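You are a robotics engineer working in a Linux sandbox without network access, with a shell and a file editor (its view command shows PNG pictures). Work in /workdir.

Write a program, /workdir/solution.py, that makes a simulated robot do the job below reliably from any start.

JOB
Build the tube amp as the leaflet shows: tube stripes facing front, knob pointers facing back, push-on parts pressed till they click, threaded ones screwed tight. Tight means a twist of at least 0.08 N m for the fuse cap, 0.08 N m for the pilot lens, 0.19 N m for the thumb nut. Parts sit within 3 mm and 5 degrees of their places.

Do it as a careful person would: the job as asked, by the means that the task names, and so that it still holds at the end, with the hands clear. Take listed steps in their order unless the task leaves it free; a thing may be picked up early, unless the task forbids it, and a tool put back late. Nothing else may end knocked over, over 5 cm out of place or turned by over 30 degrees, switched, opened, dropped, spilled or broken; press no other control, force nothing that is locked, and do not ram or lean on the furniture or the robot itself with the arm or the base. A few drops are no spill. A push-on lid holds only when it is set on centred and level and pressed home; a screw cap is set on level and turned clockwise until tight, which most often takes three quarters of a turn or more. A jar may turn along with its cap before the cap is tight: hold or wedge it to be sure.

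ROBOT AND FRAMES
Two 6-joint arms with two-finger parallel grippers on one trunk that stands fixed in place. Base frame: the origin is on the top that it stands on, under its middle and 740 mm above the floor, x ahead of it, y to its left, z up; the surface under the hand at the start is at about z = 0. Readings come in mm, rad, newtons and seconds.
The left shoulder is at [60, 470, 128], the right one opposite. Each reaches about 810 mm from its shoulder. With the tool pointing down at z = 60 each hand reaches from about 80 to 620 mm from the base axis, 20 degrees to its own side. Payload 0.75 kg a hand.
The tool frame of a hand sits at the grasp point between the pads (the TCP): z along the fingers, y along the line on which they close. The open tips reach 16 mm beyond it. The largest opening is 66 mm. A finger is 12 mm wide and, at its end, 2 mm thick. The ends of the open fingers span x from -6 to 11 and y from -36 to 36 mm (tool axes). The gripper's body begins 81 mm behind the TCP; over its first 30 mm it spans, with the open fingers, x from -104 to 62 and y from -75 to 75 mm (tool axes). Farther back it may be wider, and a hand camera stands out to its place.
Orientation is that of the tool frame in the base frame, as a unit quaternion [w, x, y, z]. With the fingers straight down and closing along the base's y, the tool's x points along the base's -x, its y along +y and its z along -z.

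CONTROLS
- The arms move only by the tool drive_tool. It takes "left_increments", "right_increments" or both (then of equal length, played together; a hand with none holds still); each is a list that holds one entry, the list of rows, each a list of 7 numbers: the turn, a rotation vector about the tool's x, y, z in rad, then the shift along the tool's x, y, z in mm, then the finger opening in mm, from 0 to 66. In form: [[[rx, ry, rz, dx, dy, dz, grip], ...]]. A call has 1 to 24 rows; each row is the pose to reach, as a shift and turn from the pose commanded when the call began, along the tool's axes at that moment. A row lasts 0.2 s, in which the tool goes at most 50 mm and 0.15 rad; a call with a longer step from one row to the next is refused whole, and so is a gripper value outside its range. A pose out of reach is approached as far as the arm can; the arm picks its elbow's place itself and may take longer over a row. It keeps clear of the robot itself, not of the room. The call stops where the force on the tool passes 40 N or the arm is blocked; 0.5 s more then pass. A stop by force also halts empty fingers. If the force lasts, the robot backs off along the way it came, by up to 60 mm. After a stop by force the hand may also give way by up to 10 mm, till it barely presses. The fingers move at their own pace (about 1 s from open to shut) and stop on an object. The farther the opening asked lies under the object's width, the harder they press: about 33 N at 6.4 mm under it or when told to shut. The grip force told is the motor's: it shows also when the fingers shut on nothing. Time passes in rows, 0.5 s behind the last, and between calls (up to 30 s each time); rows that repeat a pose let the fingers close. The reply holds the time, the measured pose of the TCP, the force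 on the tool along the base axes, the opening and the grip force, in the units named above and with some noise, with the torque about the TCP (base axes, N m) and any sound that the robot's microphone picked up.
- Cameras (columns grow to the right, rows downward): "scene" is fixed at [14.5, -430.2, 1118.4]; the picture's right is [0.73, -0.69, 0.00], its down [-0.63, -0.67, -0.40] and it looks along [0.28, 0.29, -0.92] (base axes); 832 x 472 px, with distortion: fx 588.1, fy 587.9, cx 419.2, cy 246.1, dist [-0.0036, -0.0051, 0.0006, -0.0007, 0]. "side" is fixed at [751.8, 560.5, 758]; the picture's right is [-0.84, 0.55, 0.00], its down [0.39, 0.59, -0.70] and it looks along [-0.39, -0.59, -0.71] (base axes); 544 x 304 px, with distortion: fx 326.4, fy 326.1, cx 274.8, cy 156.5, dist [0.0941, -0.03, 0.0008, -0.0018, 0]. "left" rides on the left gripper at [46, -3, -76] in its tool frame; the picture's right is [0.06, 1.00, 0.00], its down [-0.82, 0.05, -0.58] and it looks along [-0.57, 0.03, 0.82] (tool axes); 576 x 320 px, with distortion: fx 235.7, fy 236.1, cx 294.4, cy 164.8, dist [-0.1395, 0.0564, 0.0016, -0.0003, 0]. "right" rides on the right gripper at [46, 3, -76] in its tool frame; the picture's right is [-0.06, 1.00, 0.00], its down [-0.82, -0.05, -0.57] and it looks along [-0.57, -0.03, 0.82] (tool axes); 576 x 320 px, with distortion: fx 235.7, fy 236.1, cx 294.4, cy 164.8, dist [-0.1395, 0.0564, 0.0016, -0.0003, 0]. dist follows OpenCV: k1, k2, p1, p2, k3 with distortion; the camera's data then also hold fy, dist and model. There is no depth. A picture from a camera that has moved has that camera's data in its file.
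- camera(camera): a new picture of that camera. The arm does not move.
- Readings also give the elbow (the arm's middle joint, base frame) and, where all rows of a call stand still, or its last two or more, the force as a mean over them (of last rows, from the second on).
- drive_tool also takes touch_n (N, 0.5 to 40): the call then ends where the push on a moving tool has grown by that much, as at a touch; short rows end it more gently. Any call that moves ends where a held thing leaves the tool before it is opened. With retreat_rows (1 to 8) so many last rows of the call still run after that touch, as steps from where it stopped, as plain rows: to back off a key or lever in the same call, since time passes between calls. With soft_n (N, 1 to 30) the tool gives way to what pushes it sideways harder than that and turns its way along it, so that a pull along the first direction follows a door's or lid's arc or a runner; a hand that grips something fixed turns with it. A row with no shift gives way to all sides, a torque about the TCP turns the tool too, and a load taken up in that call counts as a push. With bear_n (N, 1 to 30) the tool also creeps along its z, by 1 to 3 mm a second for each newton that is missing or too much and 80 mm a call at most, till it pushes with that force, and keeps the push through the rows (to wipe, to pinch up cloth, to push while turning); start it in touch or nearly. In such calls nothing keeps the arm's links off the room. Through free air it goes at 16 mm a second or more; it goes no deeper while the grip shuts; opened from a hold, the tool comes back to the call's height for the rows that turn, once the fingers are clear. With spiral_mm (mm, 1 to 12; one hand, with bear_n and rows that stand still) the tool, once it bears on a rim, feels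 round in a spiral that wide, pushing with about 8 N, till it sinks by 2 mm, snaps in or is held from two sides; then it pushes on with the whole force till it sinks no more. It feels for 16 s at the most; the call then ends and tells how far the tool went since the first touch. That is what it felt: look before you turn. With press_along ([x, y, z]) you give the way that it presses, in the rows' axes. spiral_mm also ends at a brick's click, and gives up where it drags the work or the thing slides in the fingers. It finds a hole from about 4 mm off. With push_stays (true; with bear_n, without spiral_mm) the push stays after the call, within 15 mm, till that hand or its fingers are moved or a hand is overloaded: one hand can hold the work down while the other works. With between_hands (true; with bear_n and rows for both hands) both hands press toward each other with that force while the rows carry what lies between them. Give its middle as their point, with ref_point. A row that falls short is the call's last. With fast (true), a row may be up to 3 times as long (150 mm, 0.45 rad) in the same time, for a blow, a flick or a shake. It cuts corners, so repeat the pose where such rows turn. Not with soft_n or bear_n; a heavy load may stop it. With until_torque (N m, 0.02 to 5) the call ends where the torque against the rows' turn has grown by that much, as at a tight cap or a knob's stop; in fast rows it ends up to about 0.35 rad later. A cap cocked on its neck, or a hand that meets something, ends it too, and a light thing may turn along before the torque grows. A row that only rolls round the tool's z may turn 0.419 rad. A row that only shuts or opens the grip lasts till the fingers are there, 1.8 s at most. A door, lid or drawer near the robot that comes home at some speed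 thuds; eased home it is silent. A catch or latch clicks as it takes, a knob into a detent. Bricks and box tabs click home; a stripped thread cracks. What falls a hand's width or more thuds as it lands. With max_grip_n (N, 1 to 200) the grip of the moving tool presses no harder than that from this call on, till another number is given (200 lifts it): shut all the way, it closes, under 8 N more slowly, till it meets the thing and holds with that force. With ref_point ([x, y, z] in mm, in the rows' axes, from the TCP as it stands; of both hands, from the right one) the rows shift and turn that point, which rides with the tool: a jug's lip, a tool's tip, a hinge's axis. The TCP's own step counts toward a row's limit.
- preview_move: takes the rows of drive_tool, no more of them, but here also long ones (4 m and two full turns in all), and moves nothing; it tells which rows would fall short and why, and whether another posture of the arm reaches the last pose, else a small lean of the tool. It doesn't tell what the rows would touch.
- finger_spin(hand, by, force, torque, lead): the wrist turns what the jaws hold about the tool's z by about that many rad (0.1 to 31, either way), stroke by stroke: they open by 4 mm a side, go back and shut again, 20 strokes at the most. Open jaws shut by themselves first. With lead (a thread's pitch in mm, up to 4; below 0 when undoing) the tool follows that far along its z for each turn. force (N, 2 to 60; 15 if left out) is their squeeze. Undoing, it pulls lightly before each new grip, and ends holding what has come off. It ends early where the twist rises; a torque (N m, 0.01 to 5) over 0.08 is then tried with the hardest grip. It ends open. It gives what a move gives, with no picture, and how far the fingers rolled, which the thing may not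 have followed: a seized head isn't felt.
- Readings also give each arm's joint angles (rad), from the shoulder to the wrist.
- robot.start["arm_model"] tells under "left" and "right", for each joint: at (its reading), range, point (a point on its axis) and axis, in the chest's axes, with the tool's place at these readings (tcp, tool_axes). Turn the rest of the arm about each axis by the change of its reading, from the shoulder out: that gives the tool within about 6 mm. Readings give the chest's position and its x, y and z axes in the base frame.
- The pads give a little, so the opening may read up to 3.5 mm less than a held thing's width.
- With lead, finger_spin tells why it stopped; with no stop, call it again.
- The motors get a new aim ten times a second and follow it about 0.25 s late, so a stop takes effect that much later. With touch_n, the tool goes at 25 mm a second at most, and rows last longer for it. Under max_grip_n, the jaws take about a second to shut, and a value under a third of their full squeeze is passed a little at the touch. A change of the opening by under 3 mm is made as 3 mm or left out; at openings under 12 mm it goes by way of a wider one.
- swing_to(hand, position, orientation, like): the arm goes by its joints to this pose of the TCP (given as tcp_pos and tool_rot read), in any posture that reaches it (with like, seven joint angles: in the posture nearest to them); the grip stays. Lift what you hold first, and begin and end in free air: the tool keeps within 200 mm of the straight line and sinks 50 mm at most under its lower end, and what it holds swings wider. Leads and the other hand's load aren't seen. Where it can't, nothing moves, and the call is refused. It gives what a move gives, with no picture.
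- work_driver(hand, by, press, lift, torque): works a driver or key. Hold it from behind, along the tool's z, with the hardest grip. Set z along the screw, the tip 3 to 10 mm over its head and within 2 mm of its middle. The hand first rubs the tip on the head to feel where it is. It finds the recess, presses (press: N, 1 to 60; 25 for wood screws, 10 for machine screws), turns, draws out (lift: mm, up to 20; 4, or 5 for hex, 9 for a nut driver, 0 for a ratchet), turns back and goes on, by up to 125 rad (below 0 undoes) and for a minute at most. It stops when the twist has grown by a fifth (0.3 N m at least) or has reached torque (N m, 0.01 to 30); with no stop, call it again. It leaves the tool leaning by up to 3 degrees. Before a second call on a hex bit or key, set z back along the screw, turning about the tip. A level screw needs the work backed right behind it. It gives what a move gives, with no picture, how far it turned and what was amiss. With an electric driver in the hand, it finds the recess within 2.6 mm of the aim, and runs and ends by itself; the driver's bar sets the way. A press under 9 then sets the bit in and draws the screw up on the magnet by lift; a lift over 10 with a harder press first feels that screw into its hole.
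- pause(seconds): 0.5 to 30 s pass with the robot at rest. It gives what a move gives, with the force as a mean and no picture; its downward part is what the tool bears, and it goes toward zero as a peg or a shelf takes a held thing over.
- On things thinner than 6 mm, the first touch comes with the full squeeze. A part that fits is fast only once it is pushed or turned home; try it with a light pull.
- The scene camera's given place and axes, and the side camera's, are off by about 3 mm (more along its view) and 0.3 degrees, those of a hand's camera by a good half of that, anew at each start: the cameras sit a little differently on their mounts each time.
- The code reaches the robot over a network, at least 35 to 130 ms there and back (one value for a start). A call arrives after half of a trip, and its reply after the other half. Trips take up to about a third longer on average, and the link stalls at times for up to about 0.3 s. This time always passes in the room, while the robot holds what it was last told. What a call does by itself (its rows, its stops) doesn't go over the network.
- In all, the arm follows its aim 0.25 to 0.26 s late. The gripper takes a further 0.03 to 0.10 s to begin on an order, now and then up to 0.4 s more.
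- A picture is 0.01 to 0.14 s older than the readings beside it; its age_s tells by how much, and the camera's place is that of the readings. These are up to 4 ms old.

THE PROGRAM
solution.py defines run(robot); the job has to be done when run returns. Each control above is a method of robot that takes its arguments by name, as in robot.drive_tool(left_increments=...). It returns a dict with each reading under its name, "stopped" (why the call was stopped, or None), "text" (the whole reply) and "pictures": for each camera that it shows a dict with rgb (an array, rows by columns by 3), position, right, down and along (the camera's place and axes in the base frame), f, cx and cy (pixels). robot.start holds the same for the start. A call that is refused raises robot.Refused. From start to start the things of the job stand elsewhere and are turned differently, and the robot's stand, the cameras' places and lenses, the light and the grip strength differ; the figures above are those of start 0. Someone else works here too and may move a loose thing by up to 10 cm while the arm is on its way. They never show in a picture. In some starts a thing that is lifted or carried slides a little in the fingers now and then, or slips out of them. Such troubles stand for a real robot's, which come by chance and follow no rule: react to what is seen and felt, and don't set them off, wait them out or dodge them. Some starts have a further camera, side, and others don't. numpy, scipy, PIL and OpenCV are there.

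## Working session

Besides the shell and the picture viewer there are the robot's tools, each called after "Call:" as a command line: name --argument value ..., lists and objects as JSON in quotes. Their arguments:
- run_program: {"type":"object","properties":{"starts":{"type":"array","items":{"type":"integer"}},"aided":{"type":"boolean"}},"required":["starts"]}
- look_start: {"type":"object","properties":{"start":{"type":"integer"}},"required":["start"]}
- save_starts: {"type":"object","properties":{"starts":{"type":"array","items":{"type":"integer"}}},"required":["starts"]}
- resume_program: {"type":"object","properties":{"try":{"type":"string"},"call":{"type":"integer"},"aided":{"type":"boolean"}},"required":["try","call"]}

Start 0 reads:
time: 0.0
left_tcp_pos: [370.3, 260.3, 248.7]
left_tool_rot: [-0.004, 0.001, 1.0, 0.004]
left_ft_force: [0.0, 0.3, 0.6]
left_wrist_torque: [-0.04, -0.02, 0.01]
left_width: 66.0
left_grasp_force: 0.1
left_joint angles: [0.595, 0.061, 0.0, 1.429, 0.0, 1.663, 0.592]
left_elbow: [123.9, 427.0, 424.1]
right_tcp_pos: [349.7, -57.9, 245.8]
right_tool_rot: [-0.004, -0.001, 1.0, -0.006]
right_ft_force: [1.6, 2.0, 1.2]
right_wrist_torque: [-0.06, 0.05, -0.03]
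right_width: 66.0
right_grasp_force: 0.0
right_joint angles: [0.958, 0.654, 0.0, 0.52, 0.002, 1.983, 0.956]
right_elbow: [191.9, -281.9, 329.9]
chest position: [-0.1, 0.1, 128.0]
chest axes: [[1.0, 0.0, 0.0], [0.0, 1.0, 0.0], [0.0, 0.0, 1.0]]
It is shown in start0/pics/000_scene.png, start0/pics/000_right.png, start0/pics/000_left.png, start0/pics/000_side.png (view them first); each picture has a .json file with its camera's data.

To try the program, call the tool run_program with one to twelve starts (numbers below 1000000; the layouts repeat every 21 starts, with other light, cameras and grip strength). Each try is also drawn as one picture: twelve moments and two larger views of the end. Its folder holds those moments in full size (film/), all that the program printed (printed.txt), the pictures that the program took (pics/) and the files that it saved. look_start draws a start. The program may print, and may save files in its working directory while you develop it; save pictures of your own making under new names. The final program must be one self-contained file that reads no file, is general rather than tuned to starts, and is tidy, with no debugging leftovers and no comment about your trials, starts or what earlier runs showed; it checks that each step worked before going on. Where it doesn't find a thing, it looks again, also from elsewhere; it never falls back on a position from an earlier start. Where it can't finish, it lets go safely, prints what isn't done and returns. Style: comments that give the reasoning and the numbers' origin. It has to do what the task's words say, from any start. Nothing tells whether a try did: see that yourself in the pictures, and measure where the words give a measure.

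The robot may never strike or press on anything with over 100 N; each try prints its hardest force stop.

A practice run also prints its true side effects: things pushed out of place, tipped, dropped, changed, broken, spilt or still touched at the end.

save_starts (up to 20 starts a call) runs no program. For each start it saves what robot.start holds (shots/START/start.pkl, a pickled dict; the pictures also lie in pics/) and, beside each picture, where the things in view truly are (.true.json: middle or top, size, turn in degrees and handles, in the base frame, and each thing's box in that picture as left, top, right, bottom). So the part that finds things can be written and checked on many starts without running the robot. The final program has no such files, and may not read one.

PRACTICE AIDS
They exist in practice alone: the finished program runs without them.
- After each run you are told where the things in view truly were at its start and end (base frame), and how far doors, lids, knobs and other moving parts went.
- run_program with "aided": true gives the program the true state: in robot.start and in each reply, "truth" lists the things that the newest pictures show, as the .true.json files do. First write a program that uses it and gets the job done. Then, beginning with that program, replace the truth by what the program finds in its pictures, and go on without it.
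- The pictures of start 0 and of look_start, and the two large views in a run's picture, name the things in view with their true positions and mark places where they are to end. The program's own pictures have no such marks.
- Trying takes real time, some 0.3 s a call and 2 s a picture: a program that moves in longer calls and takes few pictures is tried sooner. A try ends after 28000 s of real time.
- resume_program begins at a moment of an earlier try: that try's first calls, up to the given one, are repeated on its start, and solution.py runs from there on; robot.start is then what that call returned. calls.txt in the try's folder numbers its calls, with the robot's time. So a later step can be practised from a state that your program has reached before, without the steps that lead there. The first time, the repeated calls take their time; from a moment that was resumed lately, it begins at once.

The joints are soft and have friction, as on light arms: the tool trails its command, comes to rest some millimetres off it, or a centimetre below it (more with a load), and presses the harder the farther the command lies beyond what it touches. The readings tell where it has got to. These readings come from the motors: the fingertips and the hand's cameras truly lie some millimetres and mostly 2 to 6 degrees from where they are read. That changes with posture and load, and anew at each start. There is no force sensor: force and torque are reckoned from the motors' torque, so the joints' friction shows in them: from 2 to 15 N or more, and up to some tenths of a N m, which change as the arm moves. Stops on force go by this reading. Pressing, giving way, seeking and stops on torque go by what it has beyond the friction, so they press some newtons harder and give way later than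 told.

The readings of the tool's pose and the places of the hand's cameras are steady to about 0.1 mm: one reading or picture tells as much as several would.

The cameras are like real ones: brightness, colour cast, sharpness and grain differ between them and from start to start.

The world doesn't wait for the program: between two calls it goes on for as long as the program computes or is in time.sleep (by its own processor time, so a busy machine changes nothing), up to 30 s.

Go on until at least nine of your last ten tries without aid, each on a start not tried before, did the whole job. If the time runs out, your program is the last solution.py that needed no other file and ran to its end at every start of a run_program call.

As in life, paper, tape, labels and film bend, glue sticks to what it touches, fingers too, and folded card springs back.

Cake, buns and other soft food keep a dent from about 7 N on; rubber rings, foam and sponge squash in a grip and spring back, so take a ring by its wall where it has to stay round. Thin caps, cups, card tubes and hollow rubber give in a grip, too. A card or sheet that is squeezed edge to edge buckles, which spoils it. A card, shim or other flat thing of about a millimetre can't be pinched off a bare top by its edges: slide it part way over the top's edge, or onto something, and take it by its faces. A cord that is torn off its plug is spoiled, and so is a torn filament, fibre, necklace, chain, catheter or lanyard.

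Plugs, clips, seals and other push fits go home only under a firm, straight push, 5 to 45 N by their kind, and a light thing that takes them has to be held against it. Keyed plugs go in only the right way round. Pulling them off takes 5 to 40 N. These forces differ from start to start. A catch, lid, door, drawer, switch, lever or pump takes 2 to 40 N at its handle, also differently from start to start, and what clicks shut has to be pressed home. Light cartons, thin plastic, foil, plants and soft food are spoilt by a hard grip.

```bash
cd /workdir; ls -laR . | head -60; cat start0/pics/*.json; nproc; free -g; python3 -c "import cv2, scipy, numpy; print(cv2.__version__, scipy.__version__, numpy.__version__)"; pip list 2>/dev/null
```

```text
.:
total 16
drwxr-xr-x  4 agent agent 4096 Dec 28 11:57 .
drwxr-xr-x 22 root  root  4096 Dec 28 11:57 ..
drwxr-xr-x  2 agent agent 4096 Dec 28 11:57 pics
drwxr-xr-x  3 agent agent 4096 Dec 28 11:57 start0

./pics:
total 8
drwxr-xr-x 2 agent agent 4096 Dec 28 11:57 .
drwxr-xr-x 4 agent agent 4096 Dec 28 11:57 ..

./start0:
total 12
drwxr-xr-x 3 agent agent 4096 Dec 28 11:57 .
drwxr-xr-x 4 agent agent 4096 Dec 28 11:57 ..
drwxr-xr-x 2 agent agent 4096 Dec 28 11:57 pics

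./start0/pics:
total 1496
drwxr-xr-x 2 agent agent   4096 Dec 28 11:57 .
drwxr-xr-x 3 agent agent   4096 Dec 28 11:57 ..
-rw-r--r-- 1 agent agent    273 Jan  1  1970 000_left.json
-rw-r--r-- 1 agent agent 261565 Jan  1  1970 000_left.png
-rw-r--r-- 1 agent agent    276 Jan  1  1970 000_right.json
-rw-r--r-- 1 agent agent 249519 Jan  1  1970 000_right.png
-rw-r--r-- 1 agent agent    275 Jan  1  1970 000_scene.json
-rw-r--r-- 1 agent agent 686027 Jan  1  1970 000_scene.png
-rw-r--r-- 1 agent agent    270 Jan  1  1970 000_side.json
-rw-r--r-- 1 agent agent 303580 Jan  1  1970 000_side.png
{"position": [323.7, 257.7, 324.5], "right": [-0.056, 0.9984, 0.0064], "down": [0.8213, 0.0424, 0.5689], "along": [0.5678, 0.0372, -0.8223], "f": 235.7, "cx": 294.4, "cy": 164.8, "fy": 236.1, "dist": [-0.1395, 0.0564, 0.0016, -0.0003, 0], "model": "radial", "age_s": 0.034}{"position": [303.5, -53.7, 322.1], "right": [0.0601, 0.9981, -0.0123], "down": [0.8211, -0.0424, 0.5693], "along": [0.5677, -0.0443, -0.8221], "f": 235.7, "cx": 294.4, "cy": 164.8, "fy": 236.1, "dist": [-0.1395, 0.0564, 0.0016, -0.0003, 0], "model": "radial", "age_s": 0.048}{"position": [14.5, -430.2, 1118.4], "right": [0.7268, -0.6869, 0.0], "down": [-0.6287, -0.6653, -0.4027], "along": [0.2766, 0.2926, -0.9154], "f": 588.1, "cx": 419.2, "cy": 246.1, "fy": 587.9, "dist": [-0.0036, -0.0051, 0.0006, -0.0007, 0], "model": "radial", "age_s": 0.11}{"position": [751.8, 560.5, 758.0], "right": [-0.836, 0.5488, 0.0], "down": [0.3892, 0.5929, -0.705], "along": [-0.3869, -0.5894, -0.7092], "f": 326.4, "cx": 274.8, "cy": 156.5, "fy": 326.1, "dist": [0.0941, -0.03, 0.0008, -0.0018, 0], "model": "radial", "age_s": 0.078}2
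               total        used        free      shared  buff/cache   available
Mem:               3           0           3           0           0           3
Swap:              0           0           0
4.12.0 1.16.1 2.3.5
```

View /workdir/start0/pics/000_scene.png

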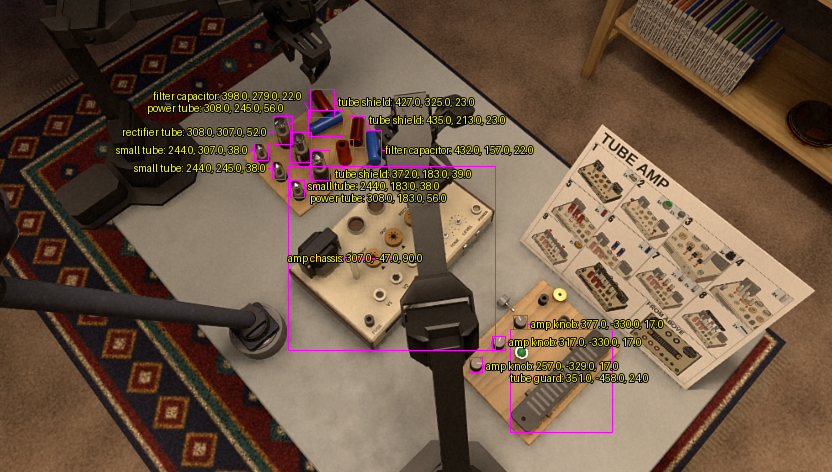

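View /workdir/start0/pics/000_right.png

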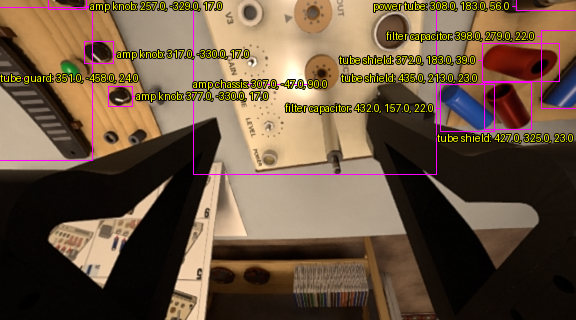

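View /workdir/start0/pics/000_left.png

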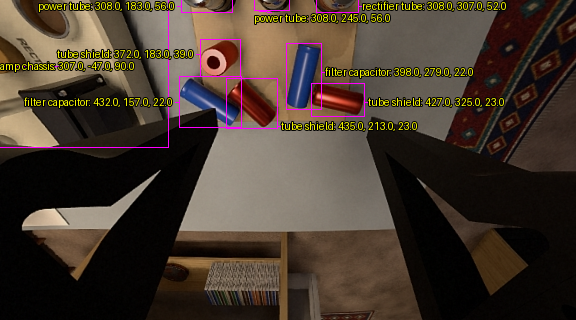

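View /workdir/start0/pics/000_side.png

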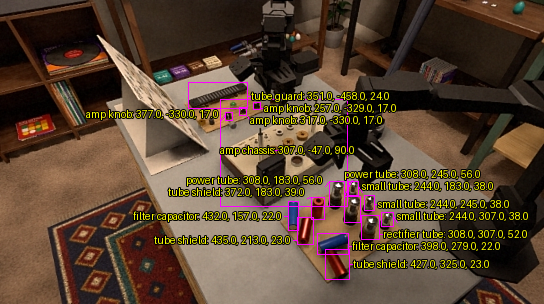

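Call:
save_starts --starts '[0,1,2,3,4,5,6,7,8,9,10,11,12,13,14,15,16,17,18,19]'

```text
shots/0: start.pkl, pics/000_scene.true.json, pics/000_right.true.json, pics/000_left.true.json, pics/000_side.true.json
shots/1: start.pkl, pics/000_scene.true.json, pics/000_right.true.json, pics/000_left.true.json, pics/000_side.true.json
shots/2: start.pkl, pics/000_scene.true.json, pics/000_right.true.json, pics/000_left.true.json, pics/000_side.true.json
shots/3: start.pkl, pics/000_scene.true.json, pics/000_right.true.json, pics/000_left.true.json, pics/000_side.true.json
shots/4: start.pkl, pics/000_scene.true.json, pics/000_right.true.json, pics/000_left.true.json, pics/000_side.true.json
shots/5: start.pkl, pics/000_scene.true.json, pics/000_right.true.json, pics/000_left.true.json, pics/000_side.true.json
shots/6: start.pkl, pics/000_scene.true.json, pics/000_right.true.json, pics/000_left.true.json, pics/000_side.true.json
shots/7: start.pkl, pics/000_scene.true.json, pics/000_right.true.json, pics/000_left.true.json, pics/000_side.true.json
shots/8: start.pkl, pics/000_scene.true.json, pics/000_right.true.json, pics/000_left.true.json, pics/000_side.true.json
shots/9: start.pkl, pics/000_scene.true.json, pics/000_right.true.json, pics/000_left.true.json, pics/000_side.true.json
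shots/10: start.pkl, pics/000_scene.true.json, pics/000_right.true.json, pics/000_left.true.json, pics/000_side.true.json
shots/11: start.pkl, pics/000_scene.true.json, pics/000_right.true.json, pics/000_left.true.json, pics/000_side.true.json
shots/12: start.pkl, pics/000_scene.true.json, pics/000_right.true.json, pics/000_left.true.json, pics/000_side.true.json
shots/13: start.pkl, pics/000_scene.true.json, pics/000_right.true.json, pics/000_left.true.json, pics/000_side.true.json
shots/14: start.pkl, pics/000_scene.true.json, pics/000_right.true.json, pics/000_left.true.json, pics/000_side.true.json
shots/15: start.pkl, pics/000_scene.true.json, pics/000_right.true.json, pics/000_left.true.json, pics/000_side.true.json
shots/16: start.pkl, pics/000_scene.true.json, pics/000_right.true.json, pics/000_left.true.json, pics/000_side.true.json
shots/17: start.pkl, pics/000_scene.true.json, pics/000_right.true.json, pics/000_left.true.json, pics/000_side.true.json
shots/18: start.pkl, pics/000_scene.true.json, pics/000_right.true.json, pics/000_left.true.json, pics/000_side.true.json
shots/19: start.pkl, pics/000_scene.true.json, pics/000_right.true.json, pics/000_left.true.json, pics/000_side.true.json
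```

```bash
cd /workdir; ls shots/0 shots/0/pics; cat shots/0/pics/000_scene.true.json; echo; python3 -c "
import pickle
s=pickle.load(open('shots/0/start.pkl','rb'))
for k,v in s.items():
    if k=='pictures':
        for c,p in v.items(): print(c,{a:(b if a!='rgb' else b.shape) for a,b in p.items()})
    else: print(k,':',v)
"
```

```text
shots/0:
pics
start.pkl

shots/0/pics:
000_left.json
000_left.png
000_left.true.json
000_right.json
000_right.png
000_right.true.json
000_scene.json
000_scene.png
000_scene.true.json
000_side.json
000_side.png
000_side.true.json
{"time_s": 0.0, "things": [{"name": "amp chassis", "centre": [307.0, -47.0, 90.0], "size": [368.0, 222.0, 180.0], "yaw": 5.0, "tilt": 0, "foot_top_z": [0.0, 180.0], "box": [288, 166, 495, 350]}, {"name": "tube guard", "centre": [351.0, -458.0, 24.0], "size": [236.0, 46.0, 8.0], "yaw": -1.0, "tilt": 0, "foot_top_z": [20.0, 28.0], "box": [510, 329, 612, 432]}, {"name": "small tube", "centre": [244.0, 307.0, 38.0], "size": [21.0, 21.0, 55.0], "yaw": -90.0, "tilt": 0, "foot_top_z": [10.0, 65.0], "box": [254, 143, 268, 160]}, {"name": "tube shield", "centre": [435.0, 213.0, 23.0], "size": [30.0, 30.0, 62.0], "yaw": -47.0, "tilt": 90, "foot_top_z": [4.0, 43.0], "box": [349, 116, 365, 147]}, {"name": "small tube", "centre": [244.0, 245.0, 38.0], "size": [21.0, 21.0, 55.0], "yaw": -90.0, "tilt": 0, "foot_top_z": [10.0, 65.0], "box": [272, 161, 285, 179]}, {"name": "tube shield", "centre": [427.0, 325.0, 23.0], "size": [30.0, 30.0, 62.0], "yaw": 166.0, "tilt": 89, "foot_top_z": [4.0, 42.0], "box": [310, 89, 334, 117]}, {"name": "small tube", "centre": [244.0, 183.0, 38.0], "size": [21.0, 21.0, 55.0], "yaw": -90.0, "tilt": 0, "foot_top_z": [10.0, 65.0], "box": [290, 180, 304, 197]}, {"name": "tube shield", "centre": [372.0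, 183.0, 39.0], "size": [30.0, 30.0, 62.0], "yaw": -90.0, "tilt": 0, "foot_top_z": [8.0, 71.0], "box": [335, 139, 353, 166]}, {"name": "power tube", "centre": [308.0, 245.0, 56.0], "size": [32.0, 32.0, 92.0], "yaw": -65.0, "tilt": 0, "foot_top_z": [10.0, 102.0], "box": [290, 132, 311, 162]}, {"name": "power tube", "centre": [308.0, 183.0, 56.0], "size": [32.0, 32.0, 92.0], "yaw": -125.0, "tilt": 0, "foot_top_z": [10.0, 102.0], "box": [310, 150, 329, 180]}, {"name": "rectifier tube", "centre": [308.0, 307.0, 52.0], "size": [32.0, 32.0, 84.0], "yaw": -75.0, "tilt": 0, "foot_top_z": [10.0, 94.0], "box": [273, 116, 292, 144]}, {"name": "filter capacitor", "centre": [398.0, 279.0, 22.0], "size": [28.0, 28.0, 76.0], "yaw": 79.0, "tilt": 90, "foot_top_z": [3.0, 41.0], "box": [308, 110, 343, 136]}, {"name": "filter capacitor", "centre": [432.0, 157.0, 22.0], "size": [28.0, 28.0, 76.0], "yaw": 144.0, "tilt": 90, "foot_top_z": [6.0, 38.0], "box": [365, 130, 381, 166]}, {"name": "amp knob", "centre": [257.0, -329.0, 17.0], "size": [22.0, 22.0, 18.0], "yaw": -141.0, "tilt": 0, "foot_top_z": [8.0, 26.0], "box": [469, 357, 482, 372]}, {"name": "amp knob", "centre": [317.0, -330.0, 17.0], "size": [22.0, 22.0, 18.0], "yaw": -61.0, "tilt": 0, "foot_top_z": [8.0, 26.0], "box": [492, 336, 505, 350]}, {"name": "amp knob", "centre": [377.0, -330.0, 17.0], "size": [22.0, 22.0, 18.0], "yaw": -21.0, "tilt": 0, "foot_top_z": [8.0, 26.0], "box": [513, 315, 527, 329]}]}
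stopped : None
text : time: 0.0
left_tcp_pos: [370.3, 260.3, 248.7]
left_tool_rot: [-0.004, 0.001, 1.0, 0.004]
left_ft_force: [0.0, 0.3, 0.6]
left_wrist_torque: [-0.04, -0.02, 0.01]
left_width: 66.0
left_grasp_force: 0.1
left_joint angles: [0.595, 0.061, 0.0, 1.429, 0.0, 1.663, 0.592]
left_elbow: [123.9, 427.0, 424.1]
right_tcp_pos: [349.7, -57.9, 245.8]
right_tool_rot: [-0.004, -0.001, 1.0, -0.006]
right_ft_force: [1.6, 2.0, 1.2]
right_wrist_torque: [-0.06, 0.05, -0.03]
right_width: 66.0
right_grasp_force: 0.0
right_joint angles: [0.958, 0.654, 0.0, 0.52, 0.002, 1.983, 0.956]
right_elbow: [191.9, -281.9, 329.9]
chest position: [-0.1, 0.1, 128.0]
chest axes: [[1.0, 0.0, 0.0], [0.0, 1.0, 0.0], [0.0, 0.0, 1.0]]
time : 0.0
left_tcp_pos : [370.3, 260.3, 248.7]
left_tool_rot : [-0.004, 0.001, 1.0, 0.004]
left_ft_force : [0.0, 0.3, 0.6]
left_wrist_torque : [-0.04, -0.02, 0.01]
left_width : 66.0
left_grasp_force : 0.1
left_joint angles : [0.595, 0.061, 0.0, 1.429, 0.0, 1.663, 0.592]
left_elbow : [123.9, 427.0, 424.1]
right_tcp_pos : [349.7, -57.9, 245.8]
right_tool_rot : [-0.004, -0.001, 1.0, -0.006]
right_ft_force : [1.6, 2.0, 1.2]
right_wrist_torque : [-0.06, 0.05, -0.03]
right_width : 66.0
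right_grasp_force : 0.0
right_joint angles : [0.958, 0.654, 0.0, 0.52, 0.002, 1.983, 0.956]
right_elbow : [191.9, -281.9, 329.9]
chest position : [-0.1, 0.1, 128.0]
chest axes : [[1.0, 0.0, 0.0], [0.0, 1.0, 0.0], [0.0, 0.0, 1.0]]
scene {'position': array([  14.5, -430.2, 1118.4]), 'right': array([ 0.7268, -0.6869,  0.    ]), 'down': array([-0.6287, -0.6653, -0.4027]), 'along': array([ 0.2766,  0.2926, -0.9154]), 'f': 588.1, 'cx': 419.2, 'cy': 246.1, 'fy': 587.9, 'dist': array([-0.0036, -0.0051,  0.0006, -0.0007,  0.    ]), 'model': 'radial', 'age_s': 0.11, 'rgb': (472, 832, 3)}
right {'position': array([303.5, -53.7, 322.1]), 'right': array([ 0.0601,  0.9981, -0.0123]), 'down': array([ 0.8211, -0.0424,  0.5693]), 'along': array([ 0.5677, -0.0443, -0.8221]), 'f': 235.7, 'cx': 294.4, 'cy': 164.8, 'fy': 236.1, 'dist': array([-0.1395,  0.0564,  0.0016, -0.0003,  0.    ]), 'model': 'radial', 'age_s': 0.048, 'rgb': (320, 576, 3)}
left {'position': array([323.7, 257.7, 324.5]), 'right': array([-0.056 ,  0.9984,  0.0064]), 'down': array([0.8213, 0.0424, 0.5689]), 'along': array([ 0.5678,  0.0372, -0.8223]), 'f': 235.7, 'cx': 294.4, 'cy': 164.8, 'fy': 236.1, 'dist': array([-0.1395,  0.0564,  0.0016, -0.0003,  0.    ]), 'model': 'radial', 'age_s': 0.034, 'rgb': (320, 576, 3)}
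side {'position': array([751.8, 560.5, 758. ]), 'right': array([-0.836 ,  0.5488,  0.    ]), 'down': array([ 0.3892,  0.5929, -0.705 ]), 'along': array([-0.3869, -0.5894, -0.7092]), 'f': 326.4, 'cx': 274.8, 'cy': 156.5, 'fy': 326.1, 'dist': array([ 0.0941, -0.03  ,  0.0008, -0.0018,  0.    ]), 'model': 'radial', 'age_s': 0.078, 'rgb': (304, 544, 3)}
arm_model : {'left': {'at': [0.59446, 0.06056, 0.0, 1.42855, 0.00017, 1.66365, 0.59184], 'range': [[-3.05433, 3.05433], [-1.81514, 1.22173], [0.0, 0.0], [0.03491, 3.10669], [-3.05433, 3.05433], [-1.8326, 2.19911], [-3.05433, 3.05433]], 'point': [[60.0, 470.0, -48.0], [60.0, 470.0, 0.0], [60.0, 470.0, 0.0], [124.3, 426.5, 295.9], [289.4, 314.9, 312.2], [372.0, 259.1, 320.3], [371.0, 259.7, 215.6]], 'axis': [[0.0, 0.0, -1.0], [0.56, 0.8285, 0.0], [0.0, 0.0, 0.0], [0.56, 0.8285, 0.0], [-0.8257, 0.5581, -0.0816], [0.56, 0.8285, -0.0002], [0.0094, -0.0061, 0.9999]], 'slides': [False, False, False, False, False, False, False], 'tcp': [370.2, 260.3, 120.6], 'tool_axes': [[-1.0, 0.0018, 0.0086], [0.0019, 1.0, 0.0061], [-0.0086, 0.0061, -0.9999]]}, 'right': {'at': [0.95766, 0.6552, 0.0, 0.51924, 0.00122, 1.98234, 0.95592], 'range': [[-3.05433, 3.05433], [-1.81514, 1.22173], [0.0, 0.0], [0.03491, 3.10669], [-3.05433, 3.05433], [-1.8326, 2.19911], [-3.05433, 3.05433]], 'point': [[60.0, -470.0, -48.0], [60.0, -470.0, 0.0], [60.0, -470.0, 0.0], [192.3, -281.9, 201.6], [298.5, -131.0, 278.8], [351.6, -55.5, 317.4], [350.6, -56.8, 212.7]], 'axis': [[0.0, 0.0, 1.0], [-0.8179, 0.5754, 0.0], [0.0, 0.0, 0.0], [-0.8179, 0.5754, 0.0], [0.5308, 0.7545, 0.3861], [-0.8182, 0.575, 0.0012], [-0.0097, -0.0117, -0.9999]], 'slides': [False, False, False, False, False, False, False], 'tcp': [349.7, -57.9, 117.7], 'tool_axes': [[-1.0, -0.0015, 0.0089], [-0.0016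, 0.9999, -0.0117], [-0.0089, -0.0117, -0.9999]]}}
```

View /workdir/shots/0/pics/000_scene.png

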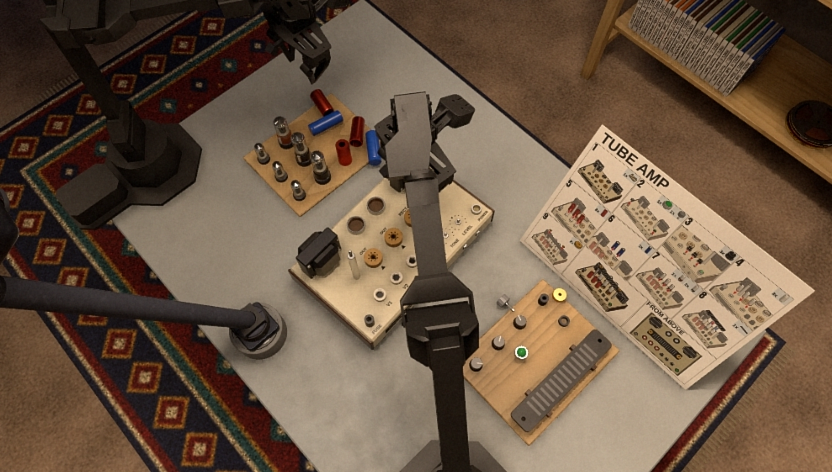

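```bash
cd /workdir; mkdir -p v; python3 -c "
import cv2,numpy as np
for g in range(5):
    ims=[cv2.imread(f'shots/{i}/pics/000_scene.png') for i in range(4*g,4*g+4)]
    cv2.imwrite(f'v/sc{g}.png',np.vstack([np.hstack(ims[:2]),np.hstack(ims[2:])]))
im=cv2.imread('shots/0/pics/000_scene.png')
cv2.imwrite('v/leaf.png',cv2.resize(im[110:400,510:825],None,fx=4,fy=4,interpolation=cv2.INTER_CUBIC))
"; for i in $(seq 0 19); do python3 - <<EOF
import json
t=json.load(open('shots/$i/pics/000_scene.true.json'))
print($i,[(x['name'],x['centre'],x['yaw'],x['tilt']) for x in t['things'] if x['name'] in('amp chassis','tube guard')], len(t['things']))
EOF
done
```

```text
0 [('amp chassis', [307.0, -47.0, 90.0], 5.0, 0), ('tube guard', [351.0, -458.0, 24.0], -1.0, 0)] 16
1 [('amp chassis', [283.0, -89.0, 90.0], -175.0, 0), ('tube guard', [340.0, -455.0, 24.0], 0.0, 0)] 16
2 [('amp chassis', [325.0, -75.0, 90.0], -90.0, 0), ('tube guard', [340.0, -455.0, 24.0], 0.0, 0)] 16
3 [('amp chassis', [268.0, -109.0, 90.0], 165.0, 0), ('tube guard', [340.0, -455.0, 24.0], 0.0, 0)] 16
4 [('amp chassis', [304.0, -70.0, 90.0], -85.0, 0), ('tube guard', [343.0, -455.0, 24.0], 1.0, 0)] 16
5 [('amp chassis', [300.0, -33.0, 90.0], -15.0, 0), ('tube guard', [330.0, -447.0, 24.0], -2.0, 0)] 16
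6 [('amp chassis', [325.0, -75.0, 90.0], -90.0, 0), ('tube guard', [340.0, -455.0, 24.0], 0.0, 0)] 16
7 [('amp chassis', [341.0, -55.0, 90.0], 179.0, 0), ('tube guard', [340.0, -455.0, 24.0], 0.0, 0)] 16
8 [('amp chassis', [307.0, -80.0, 90.0], -84.0, 0), ('tube guard', [351.0, -466.0, 24.0], 2.0, 0)] 16
9 [('amp chassis', [320.0, -44.0, 90.0], -169.0, 0), ('tube guard', [340.0, -455.0, 24.0], 0.0, 0)] 16
10 [('amp chassis', [295.0, -51.0, 90.0], 9.0, 0), ('tube guard', [340.0, -455.0, 24.0], 0.0, 0)] 16
11 [('amp chassis', [313.0, -23.0, 90.0], -179.0, 0), ('tube guard', [341.0, -462.0, 24.0], 2.0, 0)] 16
12 [('amp chassis', [355.0, -6.0, 90.0], 6.0, 0), ('tube guard', [346.0, -469.0, 24.0], 5.0, 0)] 16
13 [('amp chassis', [325.0, -75.0, 90.0], -90.0, 0), ('tube guard', [340.0, -455.0, 24.0], 0.0, 0)] 16
14 [('amp chassis', [356.0, -45.0, 90.0], -178.0, 0), ('tube guard', [340.0, -455.0, 24.0], 0.0, 0)] 16
15 [('amp chassis', [305.0, -60.0, 90.0], 0.0, 0), ('tube guard', [340.0, -455.0, 24.0], 0.0, 0)] 16
16 [('amp chassis', [268.0, -47.0, 90.0], 7.0, 0), ('tube guard', [340.0, -455.0, 24.0], 0.0, 0)] 16
17 [('amp chassis', [382.0, -22.0, 90.0], -175.0, 0), ('tube guard', [340.0, -455.0, 24.0], 0.0, 0)] 16
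18 [('amp chassis', [320.0, -77.0, 90.0], -90.0, 0), ('tube guard', [350.0, -460.0, 24.0], -3.0, 0)] 16
19 [('amp chassis', [285.0, -42.0, 90.0], -7.0, 0), ('tube guard', [341.0, -447.0, 24.0], -1.0, 0)] 16
```

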